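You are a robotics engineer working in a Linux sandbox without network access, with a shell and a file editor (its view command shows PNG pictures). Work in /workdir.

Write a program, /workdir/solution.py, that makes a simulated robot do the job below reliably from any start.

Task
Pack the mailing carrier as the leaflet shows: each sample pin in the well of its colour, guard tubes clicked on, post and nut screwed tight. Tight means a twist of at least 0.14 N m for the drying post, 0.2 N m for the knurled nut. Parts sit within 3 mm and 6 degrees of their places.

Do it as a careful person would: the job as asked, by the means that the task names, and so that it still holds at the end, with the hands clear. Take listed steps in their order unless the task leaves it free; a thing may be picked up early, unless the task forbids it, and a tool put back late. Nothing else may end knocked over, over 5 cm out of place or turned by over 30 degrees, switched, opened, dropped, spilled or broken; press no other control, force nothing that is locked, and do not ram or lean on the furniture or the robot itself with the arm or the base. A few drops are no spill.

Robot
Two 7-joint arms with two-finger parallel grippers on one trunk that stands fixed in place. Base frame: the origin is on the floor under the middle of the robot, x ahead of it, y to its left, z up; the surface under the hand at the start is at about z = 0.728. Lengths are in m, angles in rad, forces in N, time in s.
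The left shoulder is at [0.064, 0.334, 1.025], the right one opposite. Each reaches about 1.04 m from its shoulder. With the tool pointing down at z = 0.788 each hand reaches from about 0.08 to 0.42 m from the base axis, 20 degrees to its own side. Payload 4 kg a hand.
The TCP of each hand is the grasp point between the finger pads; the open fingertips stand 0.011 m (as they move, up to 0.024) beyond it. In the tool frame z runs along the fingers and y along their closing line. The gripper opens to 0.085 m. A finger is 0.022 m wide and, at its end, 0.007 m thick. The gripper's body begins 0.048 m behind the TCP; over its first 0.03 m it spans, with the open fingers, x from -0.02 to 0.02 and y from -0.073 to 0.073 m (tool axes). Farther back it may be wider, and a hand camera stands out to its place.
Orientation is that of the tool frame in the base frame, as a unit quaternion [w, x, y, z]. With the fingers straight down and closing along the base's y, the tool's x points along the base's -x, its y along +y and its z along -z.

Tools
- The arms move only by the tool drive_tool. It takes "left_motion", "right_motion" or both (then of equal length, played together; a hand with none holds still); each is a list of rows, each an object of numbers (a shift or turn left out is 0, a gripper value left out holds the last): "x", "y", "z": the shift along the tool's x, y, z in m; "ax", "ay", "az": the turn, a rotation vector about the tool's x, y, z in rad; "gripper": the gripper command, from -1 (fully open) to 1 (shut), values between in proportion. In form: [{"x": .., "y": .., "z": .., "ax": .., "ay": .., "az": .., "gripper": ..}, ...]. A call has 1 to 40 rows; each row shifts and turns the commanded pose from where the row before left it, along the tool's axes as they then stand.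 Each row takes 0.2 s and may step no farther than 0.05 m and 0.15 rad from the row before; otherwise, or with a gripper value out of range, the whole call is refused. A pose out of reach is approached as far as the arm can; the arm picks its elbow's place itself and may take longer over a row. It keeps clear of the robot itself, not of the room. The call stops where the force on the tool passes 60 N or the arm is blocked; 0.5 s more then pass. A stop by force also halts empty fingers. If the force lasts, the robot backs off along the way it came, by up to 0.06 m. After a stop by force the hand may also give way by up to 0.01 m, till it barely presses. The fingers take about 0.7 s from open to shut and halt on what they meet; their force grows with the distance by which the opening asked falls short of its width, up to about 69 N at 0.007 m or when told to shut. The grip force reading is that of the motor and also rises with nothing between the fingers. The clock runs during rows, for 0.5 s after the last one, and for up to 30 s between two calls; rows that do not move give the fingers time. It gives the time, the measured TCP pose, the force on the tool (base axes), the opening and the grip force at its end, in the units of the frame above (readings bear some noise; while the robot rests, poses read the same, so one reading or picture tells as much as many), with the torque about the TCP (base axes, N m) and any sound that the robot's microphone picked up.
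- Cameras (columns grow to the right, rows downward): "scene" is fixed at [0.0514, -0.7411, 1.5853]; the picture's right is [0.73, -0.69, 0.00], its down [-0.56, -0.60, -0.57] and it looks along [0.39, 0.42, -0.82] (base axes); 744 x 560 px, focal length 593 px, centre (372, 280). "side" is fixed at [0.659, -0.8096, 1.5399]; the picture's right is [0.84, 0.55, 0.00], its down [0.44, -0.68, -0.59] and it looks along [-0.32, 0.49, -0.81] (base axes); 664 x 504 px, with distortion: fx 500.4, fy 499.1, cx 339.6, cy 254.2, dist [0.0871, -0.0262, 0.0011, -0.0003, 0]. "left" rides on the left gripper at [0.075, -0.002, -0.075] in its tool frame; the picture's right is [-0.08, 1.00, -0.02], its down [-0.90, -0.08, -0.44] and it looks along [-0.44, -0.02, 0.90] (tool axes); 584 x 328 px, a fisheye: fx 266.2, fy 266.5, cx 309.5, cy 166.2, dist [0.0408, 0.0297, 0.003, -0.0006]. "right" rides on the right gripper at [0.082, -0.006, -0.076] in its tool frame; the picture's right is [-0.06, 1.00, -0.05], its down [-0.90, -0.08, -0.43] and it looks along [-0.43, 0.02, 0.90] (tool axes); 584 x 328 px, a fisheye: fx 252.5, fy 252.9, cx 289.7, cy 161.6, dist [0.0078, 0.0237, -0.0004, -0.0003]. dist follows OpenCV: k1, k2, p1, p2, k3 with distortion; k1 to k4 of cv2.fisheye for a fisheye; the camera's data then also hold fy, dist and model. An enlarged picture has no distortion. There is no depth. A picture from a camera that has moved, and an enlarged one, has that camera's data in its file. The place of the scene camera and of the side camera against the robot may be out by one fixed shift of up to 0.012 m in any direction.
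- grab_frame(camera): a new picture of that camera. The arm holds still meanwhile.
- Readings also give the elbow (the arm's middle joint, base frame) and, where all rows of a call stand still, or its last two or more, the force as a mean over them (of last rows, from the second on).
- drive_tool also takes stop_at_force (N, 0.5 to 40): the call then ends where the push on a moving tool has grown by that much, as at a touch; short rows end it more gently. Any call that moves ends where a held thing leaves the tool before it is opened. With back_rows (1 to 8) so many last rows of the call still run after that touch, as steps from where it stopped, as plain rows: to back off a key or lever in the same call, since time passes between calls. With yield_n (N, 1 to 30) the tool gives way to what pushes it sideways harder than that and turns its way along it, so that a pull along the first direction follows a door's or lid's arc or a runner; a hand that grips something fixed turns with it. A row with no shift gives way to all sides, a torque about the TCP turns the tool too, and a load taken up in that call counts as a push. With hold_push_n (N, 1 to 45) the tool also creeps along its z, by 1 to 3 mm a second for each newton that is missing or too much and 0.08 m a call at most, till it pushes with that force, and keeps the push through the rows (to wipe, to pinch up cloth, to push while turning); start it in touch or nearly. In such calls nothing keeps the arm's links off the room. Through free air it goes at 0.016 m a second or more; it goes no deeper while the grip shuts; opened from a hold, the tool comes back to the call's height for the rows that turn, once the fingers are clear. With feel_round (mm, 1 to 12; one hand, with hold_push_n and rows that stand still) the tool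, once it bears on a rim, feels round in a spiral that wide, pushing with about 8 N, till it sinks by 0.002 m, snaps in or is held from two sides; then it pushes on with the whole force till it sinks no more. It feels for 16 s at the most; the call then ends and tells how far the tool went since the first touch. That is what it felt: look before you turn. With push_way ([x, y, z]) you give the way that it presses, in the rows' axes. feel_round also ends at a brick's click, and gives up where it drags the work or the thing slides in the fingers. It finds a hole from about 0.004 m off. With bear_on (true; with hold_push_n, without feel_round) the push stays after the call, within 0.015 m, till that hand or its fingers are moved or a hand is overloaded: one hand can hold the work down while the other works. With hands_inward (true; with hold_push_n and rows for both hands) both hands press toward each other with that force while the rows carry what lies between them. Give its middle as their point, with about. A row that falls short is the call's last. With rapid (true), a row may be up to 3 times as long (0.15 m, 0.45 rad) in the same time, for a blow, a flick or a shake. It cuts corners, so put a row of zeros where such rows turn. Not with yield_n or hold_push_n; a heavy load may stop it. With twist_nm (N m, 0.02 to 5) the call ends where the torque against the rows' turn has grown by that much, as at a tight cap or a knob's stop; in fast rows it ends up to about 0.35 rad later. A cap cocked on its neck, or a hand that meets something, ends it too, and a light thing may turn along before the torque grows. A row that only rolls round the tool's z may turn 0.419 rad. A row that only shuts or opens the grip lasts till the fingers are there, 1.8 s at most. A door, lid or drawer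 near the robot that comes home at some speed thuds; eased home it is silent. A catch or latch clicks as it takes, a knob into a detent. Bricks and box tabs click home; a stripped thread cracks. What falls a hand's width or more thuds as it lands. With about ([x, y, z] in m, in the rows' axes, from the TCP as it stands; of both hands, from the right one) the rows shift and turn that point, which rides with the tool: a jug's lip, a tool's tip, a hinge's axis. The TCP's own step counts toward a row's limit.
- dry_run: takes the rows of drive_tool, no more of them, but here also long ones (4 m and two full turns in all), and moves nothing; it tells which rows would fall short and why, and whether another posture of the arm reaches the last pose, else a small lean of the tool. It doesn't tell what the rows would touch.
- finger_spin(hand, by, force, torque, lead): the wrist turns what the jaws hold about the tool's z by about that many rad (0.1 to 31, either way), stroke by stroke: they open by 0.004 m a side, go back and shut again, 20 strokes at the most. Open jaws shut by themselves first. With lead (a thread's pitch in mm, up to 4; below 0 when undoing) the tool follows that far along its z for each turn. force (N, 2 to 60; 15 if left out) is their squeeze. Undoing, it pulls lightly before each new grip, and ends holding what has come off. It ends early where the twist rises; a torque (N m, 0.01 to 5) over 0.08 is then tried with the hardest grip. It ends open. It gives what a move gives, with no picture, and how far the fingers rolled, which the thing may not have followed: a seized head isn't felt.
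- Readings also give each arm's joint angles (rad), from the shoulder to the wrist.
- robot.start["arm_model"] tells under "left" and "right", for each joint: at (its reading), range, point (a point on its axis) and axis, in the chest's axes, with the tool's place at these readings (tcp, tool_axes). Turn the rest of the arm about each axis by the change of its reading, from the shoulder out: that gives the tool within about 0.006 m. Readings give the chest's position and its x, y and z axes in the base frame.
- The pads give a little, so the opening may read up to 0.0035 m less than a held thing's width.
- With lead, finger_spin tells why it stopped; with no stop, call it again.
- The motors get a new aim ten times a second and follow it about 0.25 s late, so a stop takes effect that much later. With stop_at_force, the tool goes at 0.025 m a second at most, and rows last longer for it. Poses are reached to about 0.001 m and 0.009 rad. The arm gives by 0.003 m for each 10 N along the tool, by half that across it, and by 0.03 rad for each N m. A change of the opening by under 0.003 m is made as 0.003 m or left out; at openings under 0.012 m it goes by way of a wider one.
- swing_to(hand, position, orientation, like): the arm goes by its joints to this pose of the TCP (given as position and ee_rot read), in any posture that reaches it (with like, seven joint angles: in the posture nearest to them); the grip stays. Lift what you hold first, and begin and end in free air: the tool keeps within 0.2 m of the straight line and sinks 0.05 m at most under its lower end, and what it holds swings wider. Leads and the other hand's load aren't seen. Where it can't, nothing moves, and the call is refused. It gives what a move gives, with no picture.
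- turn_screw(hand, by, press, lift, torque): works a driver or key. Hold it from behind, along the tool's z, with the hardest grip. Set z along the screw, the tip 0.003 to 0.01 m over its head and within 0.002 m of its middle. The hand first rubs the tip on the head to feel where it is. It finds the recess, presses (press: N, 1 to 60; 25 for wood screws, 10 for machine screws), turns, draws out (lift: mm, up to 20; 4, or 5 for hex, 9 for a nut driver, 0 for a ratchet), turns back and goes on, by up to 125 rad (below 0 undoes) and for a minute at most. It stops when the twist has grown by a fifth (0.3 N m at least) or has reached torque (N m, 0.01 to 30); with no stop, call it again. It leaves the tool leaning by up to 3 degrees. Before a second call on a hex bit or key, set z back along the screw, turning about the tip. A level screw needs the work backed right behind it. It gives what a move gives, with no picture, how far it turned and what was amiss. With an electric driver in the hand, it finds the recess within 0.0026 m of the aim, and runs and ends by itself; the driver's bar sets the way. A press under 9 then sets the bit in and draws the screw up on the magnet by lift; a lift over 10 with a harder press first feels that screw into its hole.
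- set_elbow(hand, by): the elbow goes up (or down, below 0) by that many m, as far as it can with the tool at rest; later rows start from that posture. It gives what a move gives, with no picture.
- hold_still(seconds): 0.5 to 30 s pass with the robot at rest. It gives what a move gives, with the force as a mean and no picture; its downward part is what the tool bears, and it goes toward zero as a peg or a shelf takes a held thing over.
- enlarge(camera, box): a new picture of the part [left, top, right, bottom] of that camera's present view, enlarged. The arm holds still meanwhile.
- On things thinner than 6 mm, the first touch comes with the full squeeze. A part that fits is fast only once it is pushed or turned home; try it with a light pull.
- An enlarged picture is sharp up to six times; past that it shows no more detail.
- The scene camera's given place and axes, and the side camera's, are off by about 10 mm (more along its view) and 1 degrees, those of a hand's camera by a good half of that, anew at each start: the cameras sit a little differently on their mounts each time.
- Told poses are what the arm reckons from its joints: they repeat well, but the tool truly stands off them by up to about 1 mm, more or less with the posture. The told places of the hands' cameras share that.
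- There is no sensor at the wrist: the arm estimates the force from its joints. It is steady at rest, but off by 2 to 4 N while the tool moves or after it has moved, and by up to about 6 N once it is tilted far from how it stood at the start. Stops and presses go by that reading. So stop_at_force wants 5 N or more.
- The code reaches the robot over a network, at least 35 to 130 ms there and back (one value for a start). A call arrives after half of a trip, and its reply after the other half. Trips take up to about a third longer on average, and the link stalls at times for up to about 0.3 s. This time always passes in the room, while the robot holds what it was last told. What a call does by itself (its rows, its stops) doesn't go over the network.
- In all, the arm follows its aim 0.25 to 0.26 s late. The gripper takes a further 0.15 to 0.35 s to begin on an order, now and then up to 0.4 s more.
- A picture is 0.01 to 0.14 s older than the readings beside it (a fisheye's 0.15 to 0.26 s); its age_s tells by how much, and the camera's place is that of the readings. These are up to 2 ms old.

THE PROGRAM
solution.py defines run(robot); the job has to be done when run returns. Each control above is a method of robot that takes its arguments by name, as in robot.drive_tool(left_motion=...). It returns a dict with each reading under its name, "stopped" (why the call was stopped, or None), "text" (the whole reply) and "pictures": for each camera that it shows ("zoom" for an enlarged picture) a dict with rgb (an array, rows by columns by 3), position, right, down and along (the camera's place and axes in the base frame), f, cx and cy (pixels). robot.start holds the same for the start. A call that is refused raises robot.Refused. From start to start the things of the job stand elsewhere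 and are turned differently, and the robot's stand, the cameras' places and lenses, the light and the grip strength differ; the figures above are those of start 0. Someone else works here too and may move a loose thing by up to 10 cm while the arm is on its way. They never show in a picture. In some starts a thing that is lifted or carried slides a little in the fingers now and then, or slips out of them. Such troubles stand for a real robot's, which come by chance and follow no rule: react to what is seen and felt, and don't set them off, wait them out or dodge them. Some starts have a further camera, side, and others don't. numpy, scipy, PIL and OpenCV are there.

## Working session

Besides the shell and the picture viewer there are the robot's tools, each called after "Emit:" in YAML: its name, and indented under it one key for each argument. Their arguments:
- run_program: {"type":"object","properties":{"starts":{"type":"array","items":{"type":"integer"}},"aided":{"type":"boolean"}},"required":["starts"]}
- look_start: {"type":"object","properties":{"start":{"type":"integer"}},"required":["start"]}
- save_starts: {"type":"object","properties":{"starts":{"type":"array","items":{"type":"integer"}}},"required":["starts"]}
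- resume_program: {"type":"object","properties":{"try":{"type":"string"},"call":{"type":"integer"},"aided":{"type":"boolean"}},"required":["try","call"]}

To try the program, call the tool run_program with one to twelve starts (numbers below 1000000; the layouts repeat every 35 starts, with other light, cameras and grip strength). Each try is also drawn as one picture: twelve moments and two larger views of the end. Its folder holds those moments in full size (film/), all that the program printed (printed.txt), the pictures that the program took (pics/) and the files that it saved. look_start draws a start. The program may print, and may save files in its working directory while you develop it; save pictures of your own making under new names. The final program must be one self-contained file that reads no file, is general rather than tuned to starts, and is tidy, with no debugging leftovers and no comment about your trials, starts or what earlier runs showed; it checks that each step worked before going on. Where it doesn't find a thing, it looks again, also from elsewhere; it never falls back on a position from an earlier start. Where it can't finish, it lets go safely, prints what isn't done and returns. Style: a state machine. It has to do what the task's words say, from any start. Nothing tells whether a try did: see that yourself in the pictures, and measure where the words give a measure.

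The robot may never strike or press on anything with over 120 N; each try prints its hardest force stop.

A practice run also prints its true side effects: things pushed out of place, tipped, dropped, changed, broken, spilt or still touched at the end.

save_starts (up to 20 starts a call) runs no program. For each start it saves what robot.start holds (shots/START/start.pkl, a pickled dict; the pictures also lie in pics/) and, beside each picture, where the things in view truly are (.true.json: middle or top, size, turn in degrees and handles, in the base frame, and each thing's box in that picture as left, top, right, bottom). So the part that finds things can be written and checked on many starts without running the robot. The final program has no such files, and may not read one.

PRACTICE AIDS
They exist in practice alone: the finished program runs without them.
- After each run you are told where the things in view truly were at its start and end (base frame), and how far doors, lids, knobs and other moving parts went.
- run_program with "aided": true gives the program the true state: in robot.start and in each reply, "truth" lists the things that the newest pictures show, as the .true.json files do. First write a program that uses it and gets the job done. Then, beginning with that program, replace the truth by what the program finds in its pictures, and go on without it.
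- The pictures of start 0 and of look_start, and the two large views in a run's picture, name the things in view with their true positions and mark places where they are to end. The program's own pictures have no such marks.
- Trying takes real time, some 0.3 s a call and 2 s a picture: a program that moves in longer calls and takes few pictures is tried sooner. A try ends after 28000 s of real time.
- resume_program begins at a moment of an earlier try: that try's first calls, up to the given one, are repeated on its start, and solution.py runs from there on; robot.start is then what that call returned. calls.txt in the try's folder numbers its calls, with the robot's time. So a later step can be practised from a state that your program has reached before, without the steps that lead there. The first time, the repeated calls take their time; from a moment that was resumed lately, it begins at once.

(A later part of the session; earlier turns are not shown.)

```bash
cd /workdir && ls src && wc -l src/*.py && cat build.sh && cat src/50_arm.py
```

```text
10_head.py
20_shapes.py
30_vision.py
40_search.py
45_stereo.py
50_arm.py
60_cell.py
70_calib.py
75_survey.py
80_plan.py
90_machine.py
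   147 src/10_head.py
   159 src/20_shapes.py
   157 src/30_vision.py
   173 src/40_search.py
    70 src/45_stereo.py
   242 src/50_arm.py
   204 src/60_cell.py
    42 src/70_calib.py
   224 src/75_survey.py
   339 src/80_plan.py
   544 src/90_machine.py
  2301 total
#!/bin/bash
# build.sh final | dev | exp  [run call]...   (run call: embed those saved states, for resume_program)
cd /workdir
case $1 in final) cat src/*.py;; dev) cat src/*.py hooks.py;; exp) cat src/*.py hooks.py exp.py;; esac > solution.py
shift
while [ -n "$1" ]; do python3 -c "
import base64,zlib;print('RESUME.append(($2,',base64.b64encode(zlib.compress(open('runs/$1/state_$2.pkl','rb').read())),'))')" >> solution.py; shift; shift; done
python3 -c "import solution" && (python3 -m pyflakes solution.py 2>/dev/null | head); ls -la solution.py
# ---------------------------------------------------------------------------------------------
# The arms
# ---------------------------------------------------------------------------------------------

class Chain:
    """An arm reduced to shoulder, elbow and wrist: close enough to plan postures with."""

    LOW = np.array([-1.9, -0.6, -3.0, 0.36, -1.4, -1.9, -2.45])
    HIGH = np.array([1.5, 2.05, 3.0, 2.35, 1.4, 1.9, 2.45])

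    def __init__(self, model, chest):
        link, points, axes = Pose(np.array(chest), np.eye(3)), [], []
        for angle, point, axis in zip(model["at"], np.array(model["point"]), np.array(model["axis"])):
            points.append(link.outward(point))
            axes.append(link.R @ unit(axis))
            link = link.turned(turn(-angle * axes[-1]), points[-1])
        stretched = link @ Pose(np.array(model["tcp"]), np.array(model["tool_axes"]).T)
        self.axes = np.round(axes)
        self.signs = self.axes.sum(axis=1)
        self.shoulder = flat(points[0]) + UP * points[1][2]
        self.links = np.diff([points[1][2], points[3][2], points[5][2], stretched.p[2]])
        self.stretched = Rotation.from_matrix(stretched.R).as_matrix()
        self.failed_postures = []

    def forward(self, joints):
        p, R = self.shoulder, np.eye(3)
        for index, (angle, axis) in enumerate(zip(joints, self.axes)):
            R = R @ turn(angle * axis)
            if index % 2:
                p = p + R[:, 2] * self.links[index // 2]
        return Pose(p, R @ self.stretched)

    def joint_path(self, start, goal, count):
        """Joint angles from start to goal. The wrist bends over to its other side untwisted, or it would flip."""
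        path = np.linspace(start, goal, count)
        if start[5] * goal[5] < 0:
            low, high = sorted((start, goal), key=lambda joints: joints[5])
            twist = np.interp(path[:, 5], [low[5], low[5] / 3, high[5] / 3, high[5]], [low[4], 0, 0, high[4]])
            limit = max(self.HIGH[6], abs(start[6]))
            path[:, 6] = np.clip(path[:, 6] + (path[:, 4] - twist) * np.cos(path[:, 5]), -limit, limit)
            path[:, 4] = twist
        return path

    def posture(self, tool):
        """Elbow-up joint angles for the pose, with room left to the joints' ends, or None."""
        upper, fore, hand = self.links
        wrist = tool.p - hand * tool.axis - self.shoulder
        span = length(wrist)
        bend = (span ** 2 - upper ** 2 - fore ** 2) / (2 * upper * fore)
        if abs(bend) > 1:
            return None
        swing, elbow = azimuth_of(wrist), np.arccos(bend)
        lean = np.arccos(wrist[2] / span) - np.arctan2(fore * np.sin(elbow), upper + fore * bend)
        rest = (turn(UP * swing) @ turn([0, lean + elbow, 0])).T @ tool.R @ self.stretched.T
        side = np.copysign(1, rest[0, 2])
        joints = self.signs * [swing, lean, 0, elbow, azimuth_of(side * rest[:, 2]),
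                               side * np.arccos(np.clip(rest[2, 2], -1, 1)),
                               np.arctan2(side * rest[2, 1], -side * rest[2, 0])]
        locked = abs(joints[5]) < 0.35 and abs(joints[4]) > 0.9
        return None if locked or (joints < self.LOW).any() or (joints > self.HIGH).any() else joints

    def strain(self, *tools):
        """How awkward the poses are for the arm; infinite when one is out of reach or by the other shoulder."""
        worst = 0.0
        for tool in tools:
            joints = None if near_any(tool.p, [self.shoulder * [1, -1, 1]], ELBOW_ROOM) else self.posture(tool)
            if joints is None or any(np.abs(joints - failed).max() < 0.3 for failed in self.failed_postures):
                return np.inf
            share = (2 * joints - self.LOW - self.HIGH) / (self.HIGH - self.LOW)
            worst = max(worst, float((share ** 6).sum()))
        return worst


class Arm:
    """One arm with its gripper and camera."""

    def __init__(self, robot, side):
        self.robot, self.side = robot, side
        self.chain = Chain(robot.start["arm_model"][side], robot.start["chest position"])
        self.lens = robot.start["pictures"][side]
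        self.aim = self.load = self.in_hand = None
        self.pressing, self.sounds = False, ""
        self.note(robot.start)
        self.mounts = [self.tool.inverse() @ camera_pose(self.lens)]
        self.told_mount = self.mounts[0]
        self.correction = Pose(np.zeros(3), np.eye(3))

    @property
    def mount(self):
        """Where the camera truly sits in the tool frame."""
        return self.told_mount @ self.correction

    @property
    def tangled(self):
        """Whether the upper arm or the forearm has turned over."""
        return np.abs(self.joints[[2, 4]]).max() > 1.8

    def boxes(self, opening=None):
        return hand_boxes(self.opening if opening is None else opening, self.mount.p)

    def sweep(self, point, opening):
        """Points all through the room that the hand takes in going to and fro round the plumb line through point."""
        points = np.vstack([list(itertools.product(*np.linspace(*box, 6).T)) for box in self.boxes(opening)])
        angles = np.linspace(-2, 2, 17) - self.chain.signs[6] * self.joints[6]
        return np.vstack([self.tool.swung(angle, point).outward(points) for angle in angles])

    def note(self, reply):
        """Takes in a reply's readings. The commanded pose is not told, so it is tracked from them."""
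        position, quaternion, joints, force, moment, self.opening, self.squeeze = (
            np.array(reply[f"{self.side}_{name}"]) for name in
            ("position", "ee_rot", "joint angles", "force", "moment", "opening", "finger_force"))
        self.reply, self.joints, self.force, self.moment = reply, joints, force, moment
        self.tool = Pose(position, Rotation.from_quat(np.roll(quaternion, -1)).as_matrix())
        on_track = (self.aim is not None and length(self.aim.p - position) < 1.8 * MM
                    and length(turn_vector(self.aim.R.T @ self.tool.R)) < 0.014)
        self.aim = self.aim.toward(self.tool, 0.35) if on_track else self.tool
        self.sounds += "".join(line for line in reply["text"].splitlines() if "heard" in line)
        self.settled = False
        return reply

    def settle(self):
        if not self.settled:
            self.note(self.command("hold_still", seconds=0.5))
            self.settled = True

    def command(self, name, **arguments):
        try:
            return getattr(self.robot, name)(**arguments)
        except self.robot.Refused as refusal:
            raise Setback(f"{name} was refused: {refusal}") from refusal

    def drive(self, rows, **options):
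        """Plays the rows. Returns whether they all ran."""
        for first in range(0, len(rows), 40):
            chunk = rows[first:first + 40]
            reply = self.command("drive_tool", **{f"{self.side}_motion": chunk}, **options)
            for row in chunk:
                self.aim = self.aim @ Pose(np.array([row.get(k, 0.0) for k in ("x", "y", "z")]),
                                           turn([row.get(k, 0.0) for k in ("ax", "ay", "az")]))
            self.note(reply)
            if reply["stopped"] or "out of reach" in reply["text"]:
                return False
        return True

    def rows_through(self, poses, step, turn_step=0.14):
        """Evenly paced rows along the line from the commanded pose through the poses."""
        poses = [self.aim, *poses]
        marks = np.cumsum([0] + [max(length(b.p - a.p) / step, length(turn_vector(a.R.T @ b.R)) / turn_step,
                                     1e-6) for a, b in itertools.pairwise(poses)])
        places = np.interp(np.linspace(0, marks[-1], int(np.ceil(marks[-1])) + 1), marks, range(len(poses)))
        stops = [poses[i].toward(poses[i + 1], place - i)
                 for place, i in zip(places, np.minimum(places.astype(int), len(poses) - 2))]
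        steps = (a.inverse() @ b for a, b in itertools.pairwise(stops))
        return [dict(zip(("x", "y", "z", "ax", "ay", "az"), map(float, [*s.p, *turn_vector(s.R)])))
                for s in steps]

    def move(self, *poses, step=0.03, **options):
        return self.drive(self.rows_through(poses, step), **options)

    def rise(self, height, step=0.03):
        if not self.move(self.aim.shifted(UP * height), step=step) and self.reply["stopped"]:
            raise Setback(self.reply["stopped"])

    def rows_round(self, point, angles, turn_step=0.14):
        """Rows that turn the hand round the plumb line through point, clockwise from above, to these angles."""
        return self.rows_through([self.aim.swung(angle, point) for angle in angles], 0.01, turn_step)

    def press(self, push, rows=(), **options):
        """Presses straight down with that force, plays the rows and reads the load at rest."""
        self.pressing = True
        self.drive([{}] * 4 + list(rows) + [{}] * 2, hold_push_n=push, push_way=(-self.tool.R[2]).tolist(), **options)

    def feel_in(self):
        self.press(12, feel_round=3)

    def ease_off(self):
        """Takes the push off; else the hand would lunge once the fingers open."""
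        if self.pressing:
            self.press(4)
            self.pressing = False

    def swing(self, pose):
        """Goes to the pose by the joints, into the plain posture. Returns whether the robot would."""
        quaternion = np.roll(Rotation.from_matrix(pose.R).as_quat(), 1)
        try:
            self.note(self.robot.swing_to(hand=self.side, position=pose.p.tolist(), orientation=quaternion.tolist(),
                                          like=self.chain.posture(pose).tolist()))
        except self.robot.Refused:
            return False
        return True

    def lift_elbow(self):
        if abs(self.joints[2]) > 0.5:
            self.note(self.command("set_elbow", hand=self.side, by=0.3))

    @staticmethod
    def grip_row(opening):
        return {"gripper": float(np.clip(1 - 2 * opening / WIDE_OPEN, -1, 1))}

    def grip(self, opening):
        self.drive([self.grip_row(opening)])

    def look(self, point, radius):
        """An enlarged picture of the ball around point, or None if the camera does not see it."""
        self.settle()
        ray = (self.tool @ self.mount).inward(point)
        aside = np.tan(np.arcsin(min(radius / length(ray), 0.8))) * heading(around(12))
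        rim = lens_pixels(self.lens, (aside + UP) @ turn_onto(UP, unit(ray)).T)
        size = np.array(self.lens["rgb"].shape[1::-1])
        low, high = np.clip(rim.min(axis=0), 0, size), np.clip(rim.max(axis=0), 0, size)
        if angle_between(ray, UP) > 58 * DEG or (high - low).min() < 0.4 * np.ptp(rim, axis=0).min():
            return None
        half = np.maximum((high - low) / 2, size[0] / 12)
        middle = np.clip((low + high) / 2, half, size - half)
        box = [int(round(edge)) for edge in (*(middle - half), *(middle + half))]
        data = self.command("enlarge", camera=self.side, box=box)["pictures"]["zoom"]
        self.mounts.append(self.tool.inverse() @ camera_pose(data))
        self.told_mount = self.told_mount.toward(self.mounts[-1], 1 / len(self.mounts))
        return self.posed(data, self.opening)

    def posed(self, data, opening):
        told = camera_pose(data)
        return Picture(data, told @ self.correction, told @ self.told_mount.inverse(),
                       self.boxes(opening)[:9])

    def drawn_back(self, azimuth, reach):
        """The pose high over the table, fingers down, that far from the shoulder."""
        return Pose(flat(self.chain.shoulder) + reach * heading(azimuth) + UP * (ROUGH_TABLE_HEIGHT + 0.33),
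                    tool_turn(azimuth, 0.0))

    def viewpoint(self, point, azimuth, tilt, distance, aside=0.0):
        """The tool pose that shows point clear of the fingers, aside rad off the picture's middle."""
        R = tool_turn(azimuth + azimuth_of(point - self.chain.shoulder), tilt)
        return Pose(point - R @ self.mount.outward(turn([0.18, aside, 0]) @ UP * distance), R)


def tool_turn(azimuth, tilt):
    """Fingers down with the camera toward azimuth; a positive tilt raises the camera's side."""
    x = heading(azimuth)
    return np.column_stack([x, np.cross(x, UP), -UP]) @ turn([0, tilt, 0])
```

```bash
cd /workdir && cat src/60_cell.py
```

```text
# ---------------------------------------------------------------------------------------------
# The work cell: what stands where, and how the arms get about in it
# ---------------------------------------------------------------------------------------------

@dataclass(eq=False)
class Part:
    """A part. well is, for a pin, the number of the well of its colour.

    support tells how well it showed when last looked for; with none, it is merely kept clear of.
    """
    kind: str
    shape: Shape
    pose: Pose
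    well: int | None = None
    support: float = 1.0

    @property
    def sort(self):
        return self.kind, self.well

    @property
    def middle(self):
        return self.pose.outward(self.shape.middle)

    @property
    def footing(self):
        return self.shape.footing(self.pose)

    @property
    def skin(self):
        return self.pose.outward(self.shape.skin)

    def hides(self, points, eye):
        return self.shape.hides(self.pose.inward(points), self.pose.inward(eye))

    def envelops(self, points, margin):
        return self.shape.envelops(self.pose.inward(points), margin)

    def overlaps(self, other):
        return any(a.envelops(np.vstack([b.skin, b.middle]), -2 * MM).any() for a, b in ((self, other), (other, self)))

    def bears(self, other):
        """Whether the other part touches this one from above without lying inside it."""
        core = self.pose.inward(0.8 * other.skin + 0.2 * other.middle)
        return (core[:, 2].min() > 0 and self.shape.contains(core).mean() < 0.2
                and cKDTree(self.skin).query(other.skin)[0].min() < 7 * MM)


class Cell:
    """The robot's two arms and its knowledge of the table. reserved is room that is kept for a hand at work."""

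    def __init__(self, robot):
        self.arms = [Arm(robot, "right"), Arm(robot, "left")]
        self.table = ROUGH_TABLE_HEIGHT
        self.carrier = None
        self.parts = []
        self.clutter = self.unknown_ground()
        self.reserved = []
        self.caution = {}

    def unknown_ground(self):
        """Stand-in obstacles until the table is mapped: low things anywhere, the leaflet behind."""
        points = np.array([(x, y, self.table + 0.125) for x in np.arange(0.2, 1.2, 0.015)
                           for y in np.arange(-0.7, 0.7, 0.015)])
        if self.carrier is None:
            return points + UP * 0.08
        away = flat(points - self.carrier.pose.p)
        rise = np.clip((length(away) - 0.09) / np.tan(20 * DEG), 0.125, LEAFLET_HEIGHT) - 0.125
        points[:, 2] += rise * (np.abs(azimuth_of(away)) < 95 * DEG)
        return points[length(away) > 0.09]

    def other(self, arm):
        return self.arms[arm is self.arms[0]]

    def aboard(self, part):
        return near_any(part.middle, [self.carrier.pose.p], self.carrier.shape.radius)

    def obstacles(self, without=None):
        skins = [part.skin for part in (self.carrier, *self.parts) if part and part is not without]
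        return np.vstack([self.clutter, *skins])

    def screens(self, part):
        """The things that may stand between a camera and the part."""
        return [self.carrier] + [other for other in self.parts if other is not part and other.support]

    def share_in_view(self, part, eye):
        points = part.skin[::7]
        return 1 - np.any([screen.hides(points, eye) for screen in self.screens(part)], axis=0).mean()

    def gaps(self, tool, boxes, obstacles):
        """For each box of a hand at that pose, the distance to the obstacles and to the table."""
        upward = tool.R[2]
        lowest = tool.p[2] + np.minimum(boxes[:, 0] * upward, boxes[:, 1] * upward).sum(axis=1)
        points = tool.inward(obstacles[obstacles[:, 2] > lowest.min() - 0.03])
        near = ((points > boxes[:, 0].min(axis=0) - 0.03) & (points < boxes[:, 1].max(axis=0) + 0.03))
        return np.minimum(box_gaps(points[near.all(axis=1)], boxes), 0.03), lowest - self.table

    def route(self, arm, goal, joints, boxes, obstacles):
        """The lowest clear way to goal. A long one follows the joints, so that the wrist never winds up."""
        count = 2 + int(max(np.abs(joints - arm.joints).max() / 0.08, length(goal.p - arm.aim.p) / 0.012))
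        shares = np.linspace(0, 1, count)
        if goal.close_to(arm.aim):
            poses = [arm.aim.toward(goal, share) for share in shares]
        else:
            model = list(map(arm.chain.forward, arm.chain.joint_path(arm.joints, joints, count)))
            first, last = model[0].inverse() @ arm.aim, model[-1].inverse() @ goal
            poses = [pose @ first.toward(last, share) for pose, share in zip(model, shares)]
        ends = arm.aim.p[2], goal.p[2]
        heights = np.full(count, min(ends)) if arm.load else np.linspace(*ends, count)

        def blocked(pose):
            from_end = min(length(flat(pose.p - end.p)) + 0.1 * length(turn_vector(end.R.T @ pose.R))
                           + max(end.p[2] - pose.p[2], 0.0) for end in (arm.aim, goal))
            margin = min(0.02, 0.4 * from_end)
            return margin > 0.5 * MM and np.min(self.gaps(pose, boxes, obstacles)) < margin

        for i, pose in enumerate(poses):
            while blocked(Pose(flat(pose.p) + UP * heights[i], pose.R)):
                heights[i] += 0.01
        heights[[0, -1]] = np.maximum(heights[[0, -1]], ends)
        heights = np.minimum(np.maximum.accumulate(heights), np.maximum.accumulate(heights[::-1])[::-1])
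        heights = np.max([heights, np.r_[heights[1:], 0], np.r_[0, heights[:-1]]], axis=0)
        return [Pose(flat(pose.p) + UP * z, pose.R) for pose, z in zip(poses, heights)] + [goal]

    def travel(self, arm, goal, opening=None):
        """Takes the hand to goal through free air, with the other arm out of the way."""
        self.park(self.other(arm), goal.p)
        self.go(arm, goal, opening)

    def go(self, arm, goal, opening=None):
        joints = arm.chain.posture(goal)
        if joints is None:
            raise Setback("a pose is out of the arm's reach")
        boxes = arm.boxes(max(arm.opening, opening or 0.0))
        if arm.load:
            skin = arm.in_hand.outward(arm.load.shape.skin)
            boxes = np.vstack([boxes, [[skin.min(axis=0), skin.max(axis=0)]]])
        for afresh in (arm.tangled and not goal.close_to(arm.aim), True):
            if afresh:
                self.untangle(arm)
            route = self.route(arm, goal, joints, boxes, np.vstack([self.obstacles(arm.load), *self.reserved]))
            rows = arm.rows_through(route, 0.03 if arm.load else 0.04)
            if opening is not None:
                rows[0].update(arm.grip_row(opening))
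            if arm.drive(rows, **self.caution):
                arm.lift_elbow()
                return
            if arm.reply["stopped"]:
                if "force" in arm.reply["stopped"]:
                    self.caution = {"stop_at_force": 15}
                raise Setback(arm.reply["stopped"])
        arm.chain.failed_postures.append(joints)
        raise Setback("the arm did not get to its goal")

    def untangle(self, arm):
        """Lifts the hand clear of everything and swings the arm back into a plain posture, if there is a way."""
        arm.rise(max(self.table + LEAFLET_HEIGHT + 0.03 - arm.aim.p[2], 0.0))
        azimuth = np.clip(azimuth_of(arm.tool.p - arm.chain.shoulder), -40 * DEG, 40 * DEG)
        for reach in (0.42, 0.33, 0.5):
            if arm.swing(arm.drawn_back(azimuth, reach)):
                break

    def park(self, arm, *needed):
        """Draws an arm back before its own shoulder; farther aside if the other hand is, or needs to be, there."""
        taken = [*needed, self.other(arm).tool.p]
        rests = [arm.drawn_back(np.sign(arm.chain.shoulder[1]) * aside * DEG, 0.28) for aside in (25, 50, 80)]
        rest = next((rest for rest in rests if not near_any(rest.p, taken, ELBOW_ROOM)), rests[-1])
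        if length(arm.tool.p - rest.p) > 0.02:
            self.go(arm, rest)

    def viewpoints(self, arm, point, tilts, distances, asides=(0.0,)):
        """Reachable, clear tool poses from which the arm's camera looks at point."""
        obstacles, boxes = self.obstacles(), arm.boxes()
        for view in itertools.product(wrapped(around(12)), np.multiply(tilts, DEG), distances, asides):
            pose = arm.viewpoint(point, *view)
            if arm.chain.strain(pose) < 1.5 and np.min(self.gaps(pose, boxes, obstacles)) > 0.015:
                yield pose

    def vantage(self, arm, part, wish):
        """The tool pose wished for or, if the part is hidden from there, the nearest one from which it shows."""
        def shows(pose):
            return self.share_in_view(part, pose.outward(arm.mount.p)) > (0.7 if pose is wish else 0.95)

        poses = () if shows(wish) else self.viewpoints(arm, part.middle, (0, 20, 40), (0.2, 0.26))
        return min(filter(shows, poses), default=wish,
                   key=lambda pose: length(turn_vector(wish.R.T @ pose.R)) + 10 * length(pose.p - part.middle))

    def look_down(self, point, distance, favourite=None):
        """Brings whichever camera does it best over point. Returns that arm, or None if none can."""
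        def cost(choice):
            arm, pose = choice
            return (4 * angle_between(pose.outward(arm.mount.p) - point, UP) + arm.chain.strain(pose)
                    + 0.1 * np.abs(arm.chain.posture(pose) - arm.joints).max()
                    + 0.6 * length(pose.p - arm.tool.p) - 2 * (arm is favourite))

        choices = [(arm, pose) for arm in self.arms
                   for pose in self.viewpoints(arm, point, (-15, 0, 15, 30, 45), [distance])]
        if not choices:
            return None
        arm, pose = min(choices, key=cost)
        self.travel(arm, pose, WIDE_OPEN)
        return arm
```

```bash
cd /workdir && cat src/45_stereo.py src/75_survey.py
```

```text
# ---------------------------------------------------------------------------------------------
# Mapping what else is in the way
# ---------------------------------------------------------------------------------------------

def relief(pictures, centre, half):
    """Points on the edges of all that stands round centre, by stereo from three places above it."""
    eye = pictures[0].camera.p
    cell = (eye[2] - centre[2]) / 400
    plans, seen = [], []
    for picture in pictures:
        plan, places = picture.plan_view(centre, half, cell)
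        plan = np.log(plan + 25)
        plans.append(plan - cv2.GaussianBlur(plan, (0, 0), 2.5))
        coarse = cv2.erode(picture.shows(places[::4, ::4]).astype(np.float32), np.ones((5, 5)))
        seen.append(cv2.resize(coarse, plan.shape[:2], interpolation=cv2.INTER_NEAREST))

    def energy(image):
        return cv2.blur(cv2.transform(image * image, np.ones((1, 3))), (7, 7))

    strength = energy(plans[0])
    noise = np.percentile(strength, 40)
    slope = sum(cv2.Sobel(plans[0], -1, *order) ** 2 for order in ((1, 0), (0, 1))).sum(axis=2)
    rows, columns = np.nonzero((strength > 10 * noise) & (seen[0] > 0)
                               & (slope > 0.7 * cv2.dilate(slope, np.ones((5, 5)))))
    baselines = [(picture.camera.p - eye)[:2] / cell for picture in pictures[1:]]
    parallaxes = np.arange(-0.7, 1.9, 1 / length(baselines).max())
    costs = np.empty((len(parallaxes), len(rows)), np.float32)
    for cost, parallax in zip(costs, parallaxes):
        total, views = 0.05, 0.05
        for plan, shown, baseline in zip(plans[1:], seen[1:], baselines):
            shift = np.column_stack([np.eye(2), baseline * parallax])
            other, shown = (cv2.warpAffine(image, shift, plan.shape[:2]) for image in (plan, shown))
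            unlike = energy(other - plans[0])[rows, columns] / (strength + energy(other))[rows, columns]
            total += np.minimum(unlike, 1.0) * (shown[rows, columns] > 0.99)
            views += shown[rows, columns] > 0.99
        cost[:] = total / views
    best, each = np.clip(costs.argmin(axis=0), 1, len(costs) - 2), np.arange(len(rows))
    before, here, after = (costs[best + k, each] for k in (-1, 0, 1))
    rival = np.where(np.abs(np.arange(len(costs))[:, None] - best) > 3, costs, 2.0).min(axis=0)
    parallax = np.interp(best + 0.5 * (before - after) / np.maximum(before - 2 * here + after, 1e-3),
                         np.arange(len(costs)), parallaxes)
    points = (eye + (places[rows, columns] - eye) / (1 + parallax[:, None]))[(here < 0.22) & (rival > here + 0.13)]
    points = points[cKDTree(points).query_ball_point(points, 6 * MM, return_length=True) >= 10]
    points = points[np.unique(np.round(points / (3 * MM)), axis=0, return_index=True)[1]]
    return points[cKDTree(points).query_ball_point(points, 0.025, return_length=True) >= 12]


def leaflet_sheet(points, table):
    """Finds the leaning sheet among the points. Returns points all over it and its level direction."""
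    high = points[points[:, 2] > table + 0.03]
    if len(high) < 60:
        return None
    triples = np.random.default_rng(0).choice(high, (400, 3))
    normals = unit(np.cross(triples[:, 1] - triples[:, 0], triples[:, 2] - triples[:, 0]))
    near = np.abs(high @ normals.T - (triples[:, 0] * normals).sum(axis=1)) < 6 * MM
    near &= (np.abs(normals[:, 2]) > 0.1) & (np.abs(normals[:, 2]) < 0.8)
    sheet = high[near[:, near.sum(axis=0).argmax()]]
    if len(sheet) < 60:
        return None
    middle = sheet.mean(axis=0)
    normal = np.linalg.svd(sheet - middle, full_matrices=False)[2][2]
    along = unit(np.cross(normal, UP))
    slope = np.cross(along, normal)
    spread = np.sort((sheet - middle) @ along)
    run = max(np.split(spread, np.nonzero(np.diff(spread) > 0.07)[0] + 1), key=len)
    return np.array([middle + along * side + slope * (table + height - middle[2]) / slope[2]
                     for side in np.arange(run[0] - 0.015, run[-1] + 0.02, 0.01)
                     for height in np.arange(0.004, LEAFLET_HEIGHT, 0.008)]), along


# ---------------------------------------------------------------------------------------------
# Keeping track of the loose parts
# ---------------------------------------------------------------------------------------------

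class Survey:
    """Looks for the loose parts and maps the table round them."""

    HEIGHT, PITCH, TILE = 0.43, 0.23, 0.085

    def __init__(self, cell, shapes, hues, steps):
        self.cell, self.shapes, self.hues, self.steps = cell, shapes, hues, steps
        self.edges, self.eyes = np.empty((2, 0, 3))
        self.sheet, self.along = np.empty((0, 3)), np.array([0.0, 1.0, 0.0])
        self.mapped, self.refuted = [], []
        self.fallen = set()

    def doubts(self, part):
        """How often a close look has shown nothing where that part seems to be."""
        return sum(other.kind == part.kind and other.pose.axis @ part.pose.axis > 0.9
                   and near_any(other.middle, [part.middle], 8 * MM) for other in self.refuted)

    def shortfall(self, sort):
        return (sum(step.sort == sort for step in self.steps)
                - sum(part.sort == sort for part in self.cell.parts if part.support and self.doubts(part) < 2))

    def missing(self):
        return sum(max(self.shortfall(sort), 0) for sort in {step.sort for step in self.steps})

    def astray(self, kind):
        """Whether a part of that kind has been lost, so that it may rest anywhere and in any way."""
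        return kind in self.fallen or any(part.kind == kind and not part.support for part in self.cell.parts)

    def identify(self, arm, picture, kind, fit):
        """The part that a fit stands for, or None if its outline, colour or place is not that kind's."""
        if fit.support < (0.5 if fit.pose.lying and kind != "cover" else 0.6) or fit.shown < 0.35:
            return None
        shape, carrier = self.shapes[kind], self.cell.carrier
        if kind == "nut" and not fit.pose.lying:
            fit = fit_collar(picture, shape, fit)
        hue, saturation = tint(picture, shape, fit.pose, shape.skin)
        own_hue, palest, deepest = COLOURS[kind]
        if not palest <= saturation <= deepest or (own_hue is not None and hue_gap(hue, own_hue) > 20):
            return None
        if palest and paint_evidence(picture, shape, fit.pose, hue, saturation) < 0.72:
            return None
        if kind == "tube" and fit.support < PLAIN_SUPPORT and not tube_like(picture, shape, fit.pose):
            return None
        well = int(hue_gap(hue, self.hues[arm]).argmin()) if kind == "pin" else None
        part = Part(kind, shape, fit.pose, well, fit.support)
        aboard = self.cell.aboard(part)
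        if aboard and not (part.footing[2] < self.highest_rest(kind, well) and carrier.bears(part)):
            return None
        if kind != "tube" or fit.pose.lying:
            return part
        mouth = mouth_evidence(picture, shape, fit.pose) > 0.028
        if fit.pose.upright:
            return None if mouth else part
        # A tube's mouth is a bare ring, so anything else that fits in its place is the likelier.
        return replace(part, support=0.5 + 0.1 * fit.support) if mouth and not aboard else None

    def highest_rest(self, kind, well=None):
        """The level up to which a part that is still wanted may have come to rest on the carrier."""
        return self.cell.table + max((step.seat[2] + (HANDLING[kind].entry + 5) * MM for step in self.steps
                                      if step.kind == kind and well in (None, step.well)), default=0.0)

    def examine(self, arm, picture, part):
        """A known part as the picture shows it, or None if it is not there."""
        fit = fit_resting(picture, part.shape, part.pose, thorough=True, screens=[self.cell.carrier])
        return self.identify(arm, picture, part.kind, fit)

    def stances(self, kind):
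        if not self.astray(kind):
            return [LYING if kind == "tube" else STANDING]
        return [STANDING, LYING, TIPPED if kind == "cover" else LEANING] + [UPSIDE_DOWN] * (kind == "tube")

    def finds(self, arm, picture, kind, ground, half, likely):
        """The parts of that kind that rest in the square round ground, in places that are likely."""
        shape = self.shapes[kind]
        for turns in self.stances(kind):
            for _, guess in likely_poses(picture, shape, turns, ground, half)[:25]:
                if likely(Part(kind, shape, guess)):
                    measure = fit_lying_tube if kind == "tube" and guess.lying else fit_resting
                    fit = measure(picture, shape, guess, screens=[self.cell.carrier])
                    if fit and fit.shown > 0.6:
                        yield self.identify(arm, picture, kind, fit)

    def discover(self, arm, picture, kind, centre, half):
        """The parts of that kind in the square round centre: on the table or, if astray, on the carrier."""
        sheet, carrier = cKDTree(self.sheet), self.cell.carrier

        def in_the_open(part):
            sight = np.linspace(part.middle, picture.camera.p, 80)
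            return (sheet.query(sight)[0].min() > 8 * MM and not carrier.envelops(sight, 0.0).any()
                    and (self.astray(kind) or not carrier.overlaps(part)))

        ground = flat(centre) + UP * self.cell.table
        yield from self.finds(arm, picture, kind, ground + UP * (0.012 if kind == "post" else 0.004), half, in_the_open)
        if self.astray(kind) and np.abs(ground - carrier.pose.p).max() < half + carrier.shape.radius:
            top = self.highest_rest(kind) - ground[2]
            for level in np.arange(0.01, top, 0.005) if kind == "cover" else np.arange(0.02, top, 0.01)[-6:]:
                yield from self.finds(arm, picture, kind, ground + UP * level, half, carrier.bears)

    def close_finds(self, arm, part):
        """What a close look shows in a part's place: the part itself, whose height is in doubt, or its like."""
        picture = arm.look(part.middle, part.shape.reach + 0.02)
        if picture:
            for rise in sorted(range(-12, 13, 4), key=abs):
                yield self.examine(arm, picture, replace(part, pose=part.pose.shifted(UP * rise * MM)))
            yield from self.discover(arm, picture, part.kind, part.middle, 0.025)

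    def confirm(self, arm, part):
        """Measures a part from close by. Returns what stands in its place, or None."""
        finds = []
        for find in filter(None, self.close_finds(arm, part)):
            finds.append(find)
            if find.support > 0.75:
                break
        found, part.support = max(finds, key=lambda find: find.support, default=None), 0.0
        if found:
            self.cell.parts = [other for other in self.cell.parts
                               if other is not part and not found.overlaps(other)] + [found]
            self.refuted = [other for other in self.refuted if not found.overlaps(other)]
        else:
            self.refuted.append(part)
        return found

    def in_plain_view(self, picture, part):
        return picture.shows(part.skin[::7]).mean() + self.cell.share_in_view(part, picture.camera.p) > 1.9

    def scan(self, arm, centre, half):
        """Looks at the square round centre, and brings the list of parts up to date."""
        picture = arm.look(flat(centre) + UP * (self.cell.table + 0.02), 1.25 * half + 0.015)
        if picture is None:
            return
        known = [part for part in self.cell.parts
                 if np.abs(flat(part.middle - centre)).max() < half - 0.01 and self.in_plain_view(picture, part)]
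        finds = [self.examine(arm, picture, part) for part in known]
        for kind in {step.kind for step in self.steps}:
            finds += self.discover(arm, picture, kind, centre, half)
        for part in known:
            part.support = 0.0
        for find in sorted(filter(None, finds), key=lambda find: -find.support):
            self.note(find, picture.camera.p)
        self.cell.parts = [part for part in self.cell.parts if part.support or self.shortfall(part.sort) > 0]
        self.redraw()

    def note(self, find, eye):
        """Enters a find, unless a better one in its place or on its line of sight explains what was seen."""
        sunk = max(self.cell.table - find.footing[2], 0.0)
        find.pose = find.pose.shifted(on_level(eye, find.middle, find.middle[2] + sunk) - find.middle)
        sight = find.middle + unit(eye - find.middle) * np.arange(-0.12, 0.12, 0.003)[:, None]
        parts = self.cell.parts
        twins = [part for part in parts if part.kind == find.kind and length(part.middle - find.middle) < 0.016]
        clashing = [part for part in parts if part.overlaps(find)]
        in_line = [part for part in parts if part.kind != "cover" and part.envelops(sight, -1 * MM).any()]
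        if all(rival.support < find.support for rival in twins or clashing + in_line):
            for part in clashing:
                part.support = 0.0
            self.cell.parts = [part for part in parts if part not in twins] + [find]

    def redraw(self):
        """Makes the map of the clutter: all edges that are no part's, and the whole leaflet."""
        for part in (self.cell.carrier, *self.cell.parts):
            levels = np.linspace(part.skin[:, 2].min(), part.skin[:, 2].max(), 9)[:, None, None]
            sights = on_level(self.eyes, self.edges, levels)
            foreign = ~part.envelops(sights, 5 * MM).any(axis=0)
            self.edges, self.eyes = self.edges[foreign], self.eyes[foreign]
        self.cell.clutter = np.vstack([self.edges[self.edges[:, 2] > self.cell.table + 4 * MM], self.sheet])

    def map_from(self, arm, centre, half):
        """Takes two small steps aside, and adds to the map what the three views show."""
        pictures, home = [arm.look(centre, half)], arm.aim
        for side in (-30 * DEG, 30 * DEG):
            arm.move(home.shifted(0.07 * heading(azimuth_of(arm.chain.shoulder - home.p) + side)))
            pictures.append(arm.look(centre, half))
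        if all(pictures):
            points = relief(pictures, centre, half)
            self.edges = np.vstack([self.edges, points])
            self.eyes = np.vstack([self.eyes, np.broadcast_to(pictures[0].camera.p, points.shape)])
            self.redraw()
            self.sheet, self.along = leaflet_sheet(self.edges, self.cell.table) or (self.sheet, self.along)
            self.redraw()

    def stations(self, centre, shift):
        """Places in front of the leaflet to look down on, nearest to centre first."""
        ahead = np.cross(self.along, UP) * np.sign(self.along[1])
        base = flat(self.cell.carrier.pose.p) + UP * self.cell.table
        places = [base + self.PITCH * ((across + shift) * self.along + (row + shift) * ahead)
                  for across in range(-2, 3) for row in (0, -1, -2)]
        return sorted((place for place in places if place[0] > 0.12),
                      key=lambda place: np.hypot((place - centre) @ self.along, 1.5 * (place - centre) @ ahead))

    def agenda(self):
        """The looks to take for what is missing: where it was last seen, then farther and farther off."""
        carrier = self.cell.carrier.pose.p
        leads = [part.middle for part in self.cell.parts if not part.support]
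        centre = leads[0] if leads else carrier - [0.08, 0, 0]
        close = [partial(self.inspect, lead, None) for lead in leads]
        if near_any(carrier, leads, 0.16):
            close += [partial(self.inspect, carrier + aside, None) for aside in 0.04 * heading(around(3))]
        places = (*leads, *self.stations(centre, 0.0), *self.stations(centre, 0.5))
        return close + [partial(self.visit, place) for place in places]

    def visit(self, place):
        """Looks over the wide ground round place, and maps it if that is not yet done."""
        place = flat(place) + UP * self.cell.table
        arm = self.cell.look_down(place, self.HEIGHT)
        if arm:
            for corner in heading(around(4) + 45 * DEG):
                self.scan(arm, place + corner * self.TILE * np.sqrt(2), self.TILE + 0.01)
            if not near_any(place, self.mapped, 0.17):
                self.map_from(arm, place, 0.24)
                self.mapped.append(place)

    def inspect(self, place, arm):
        """Looks closely at the ground round place, with that arm if it can."""
        if not near_any(place, self.mapped, 0.17):
            self.visit(place)
        ground = flat(place) + UP * self.cell.table
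        arm = self.cell.look_down(ground, 0.3, arm) or self.cell.look_down(ground, 0.4, arm)
        if arm:
            self.scan(arm, place, 0.09)
```

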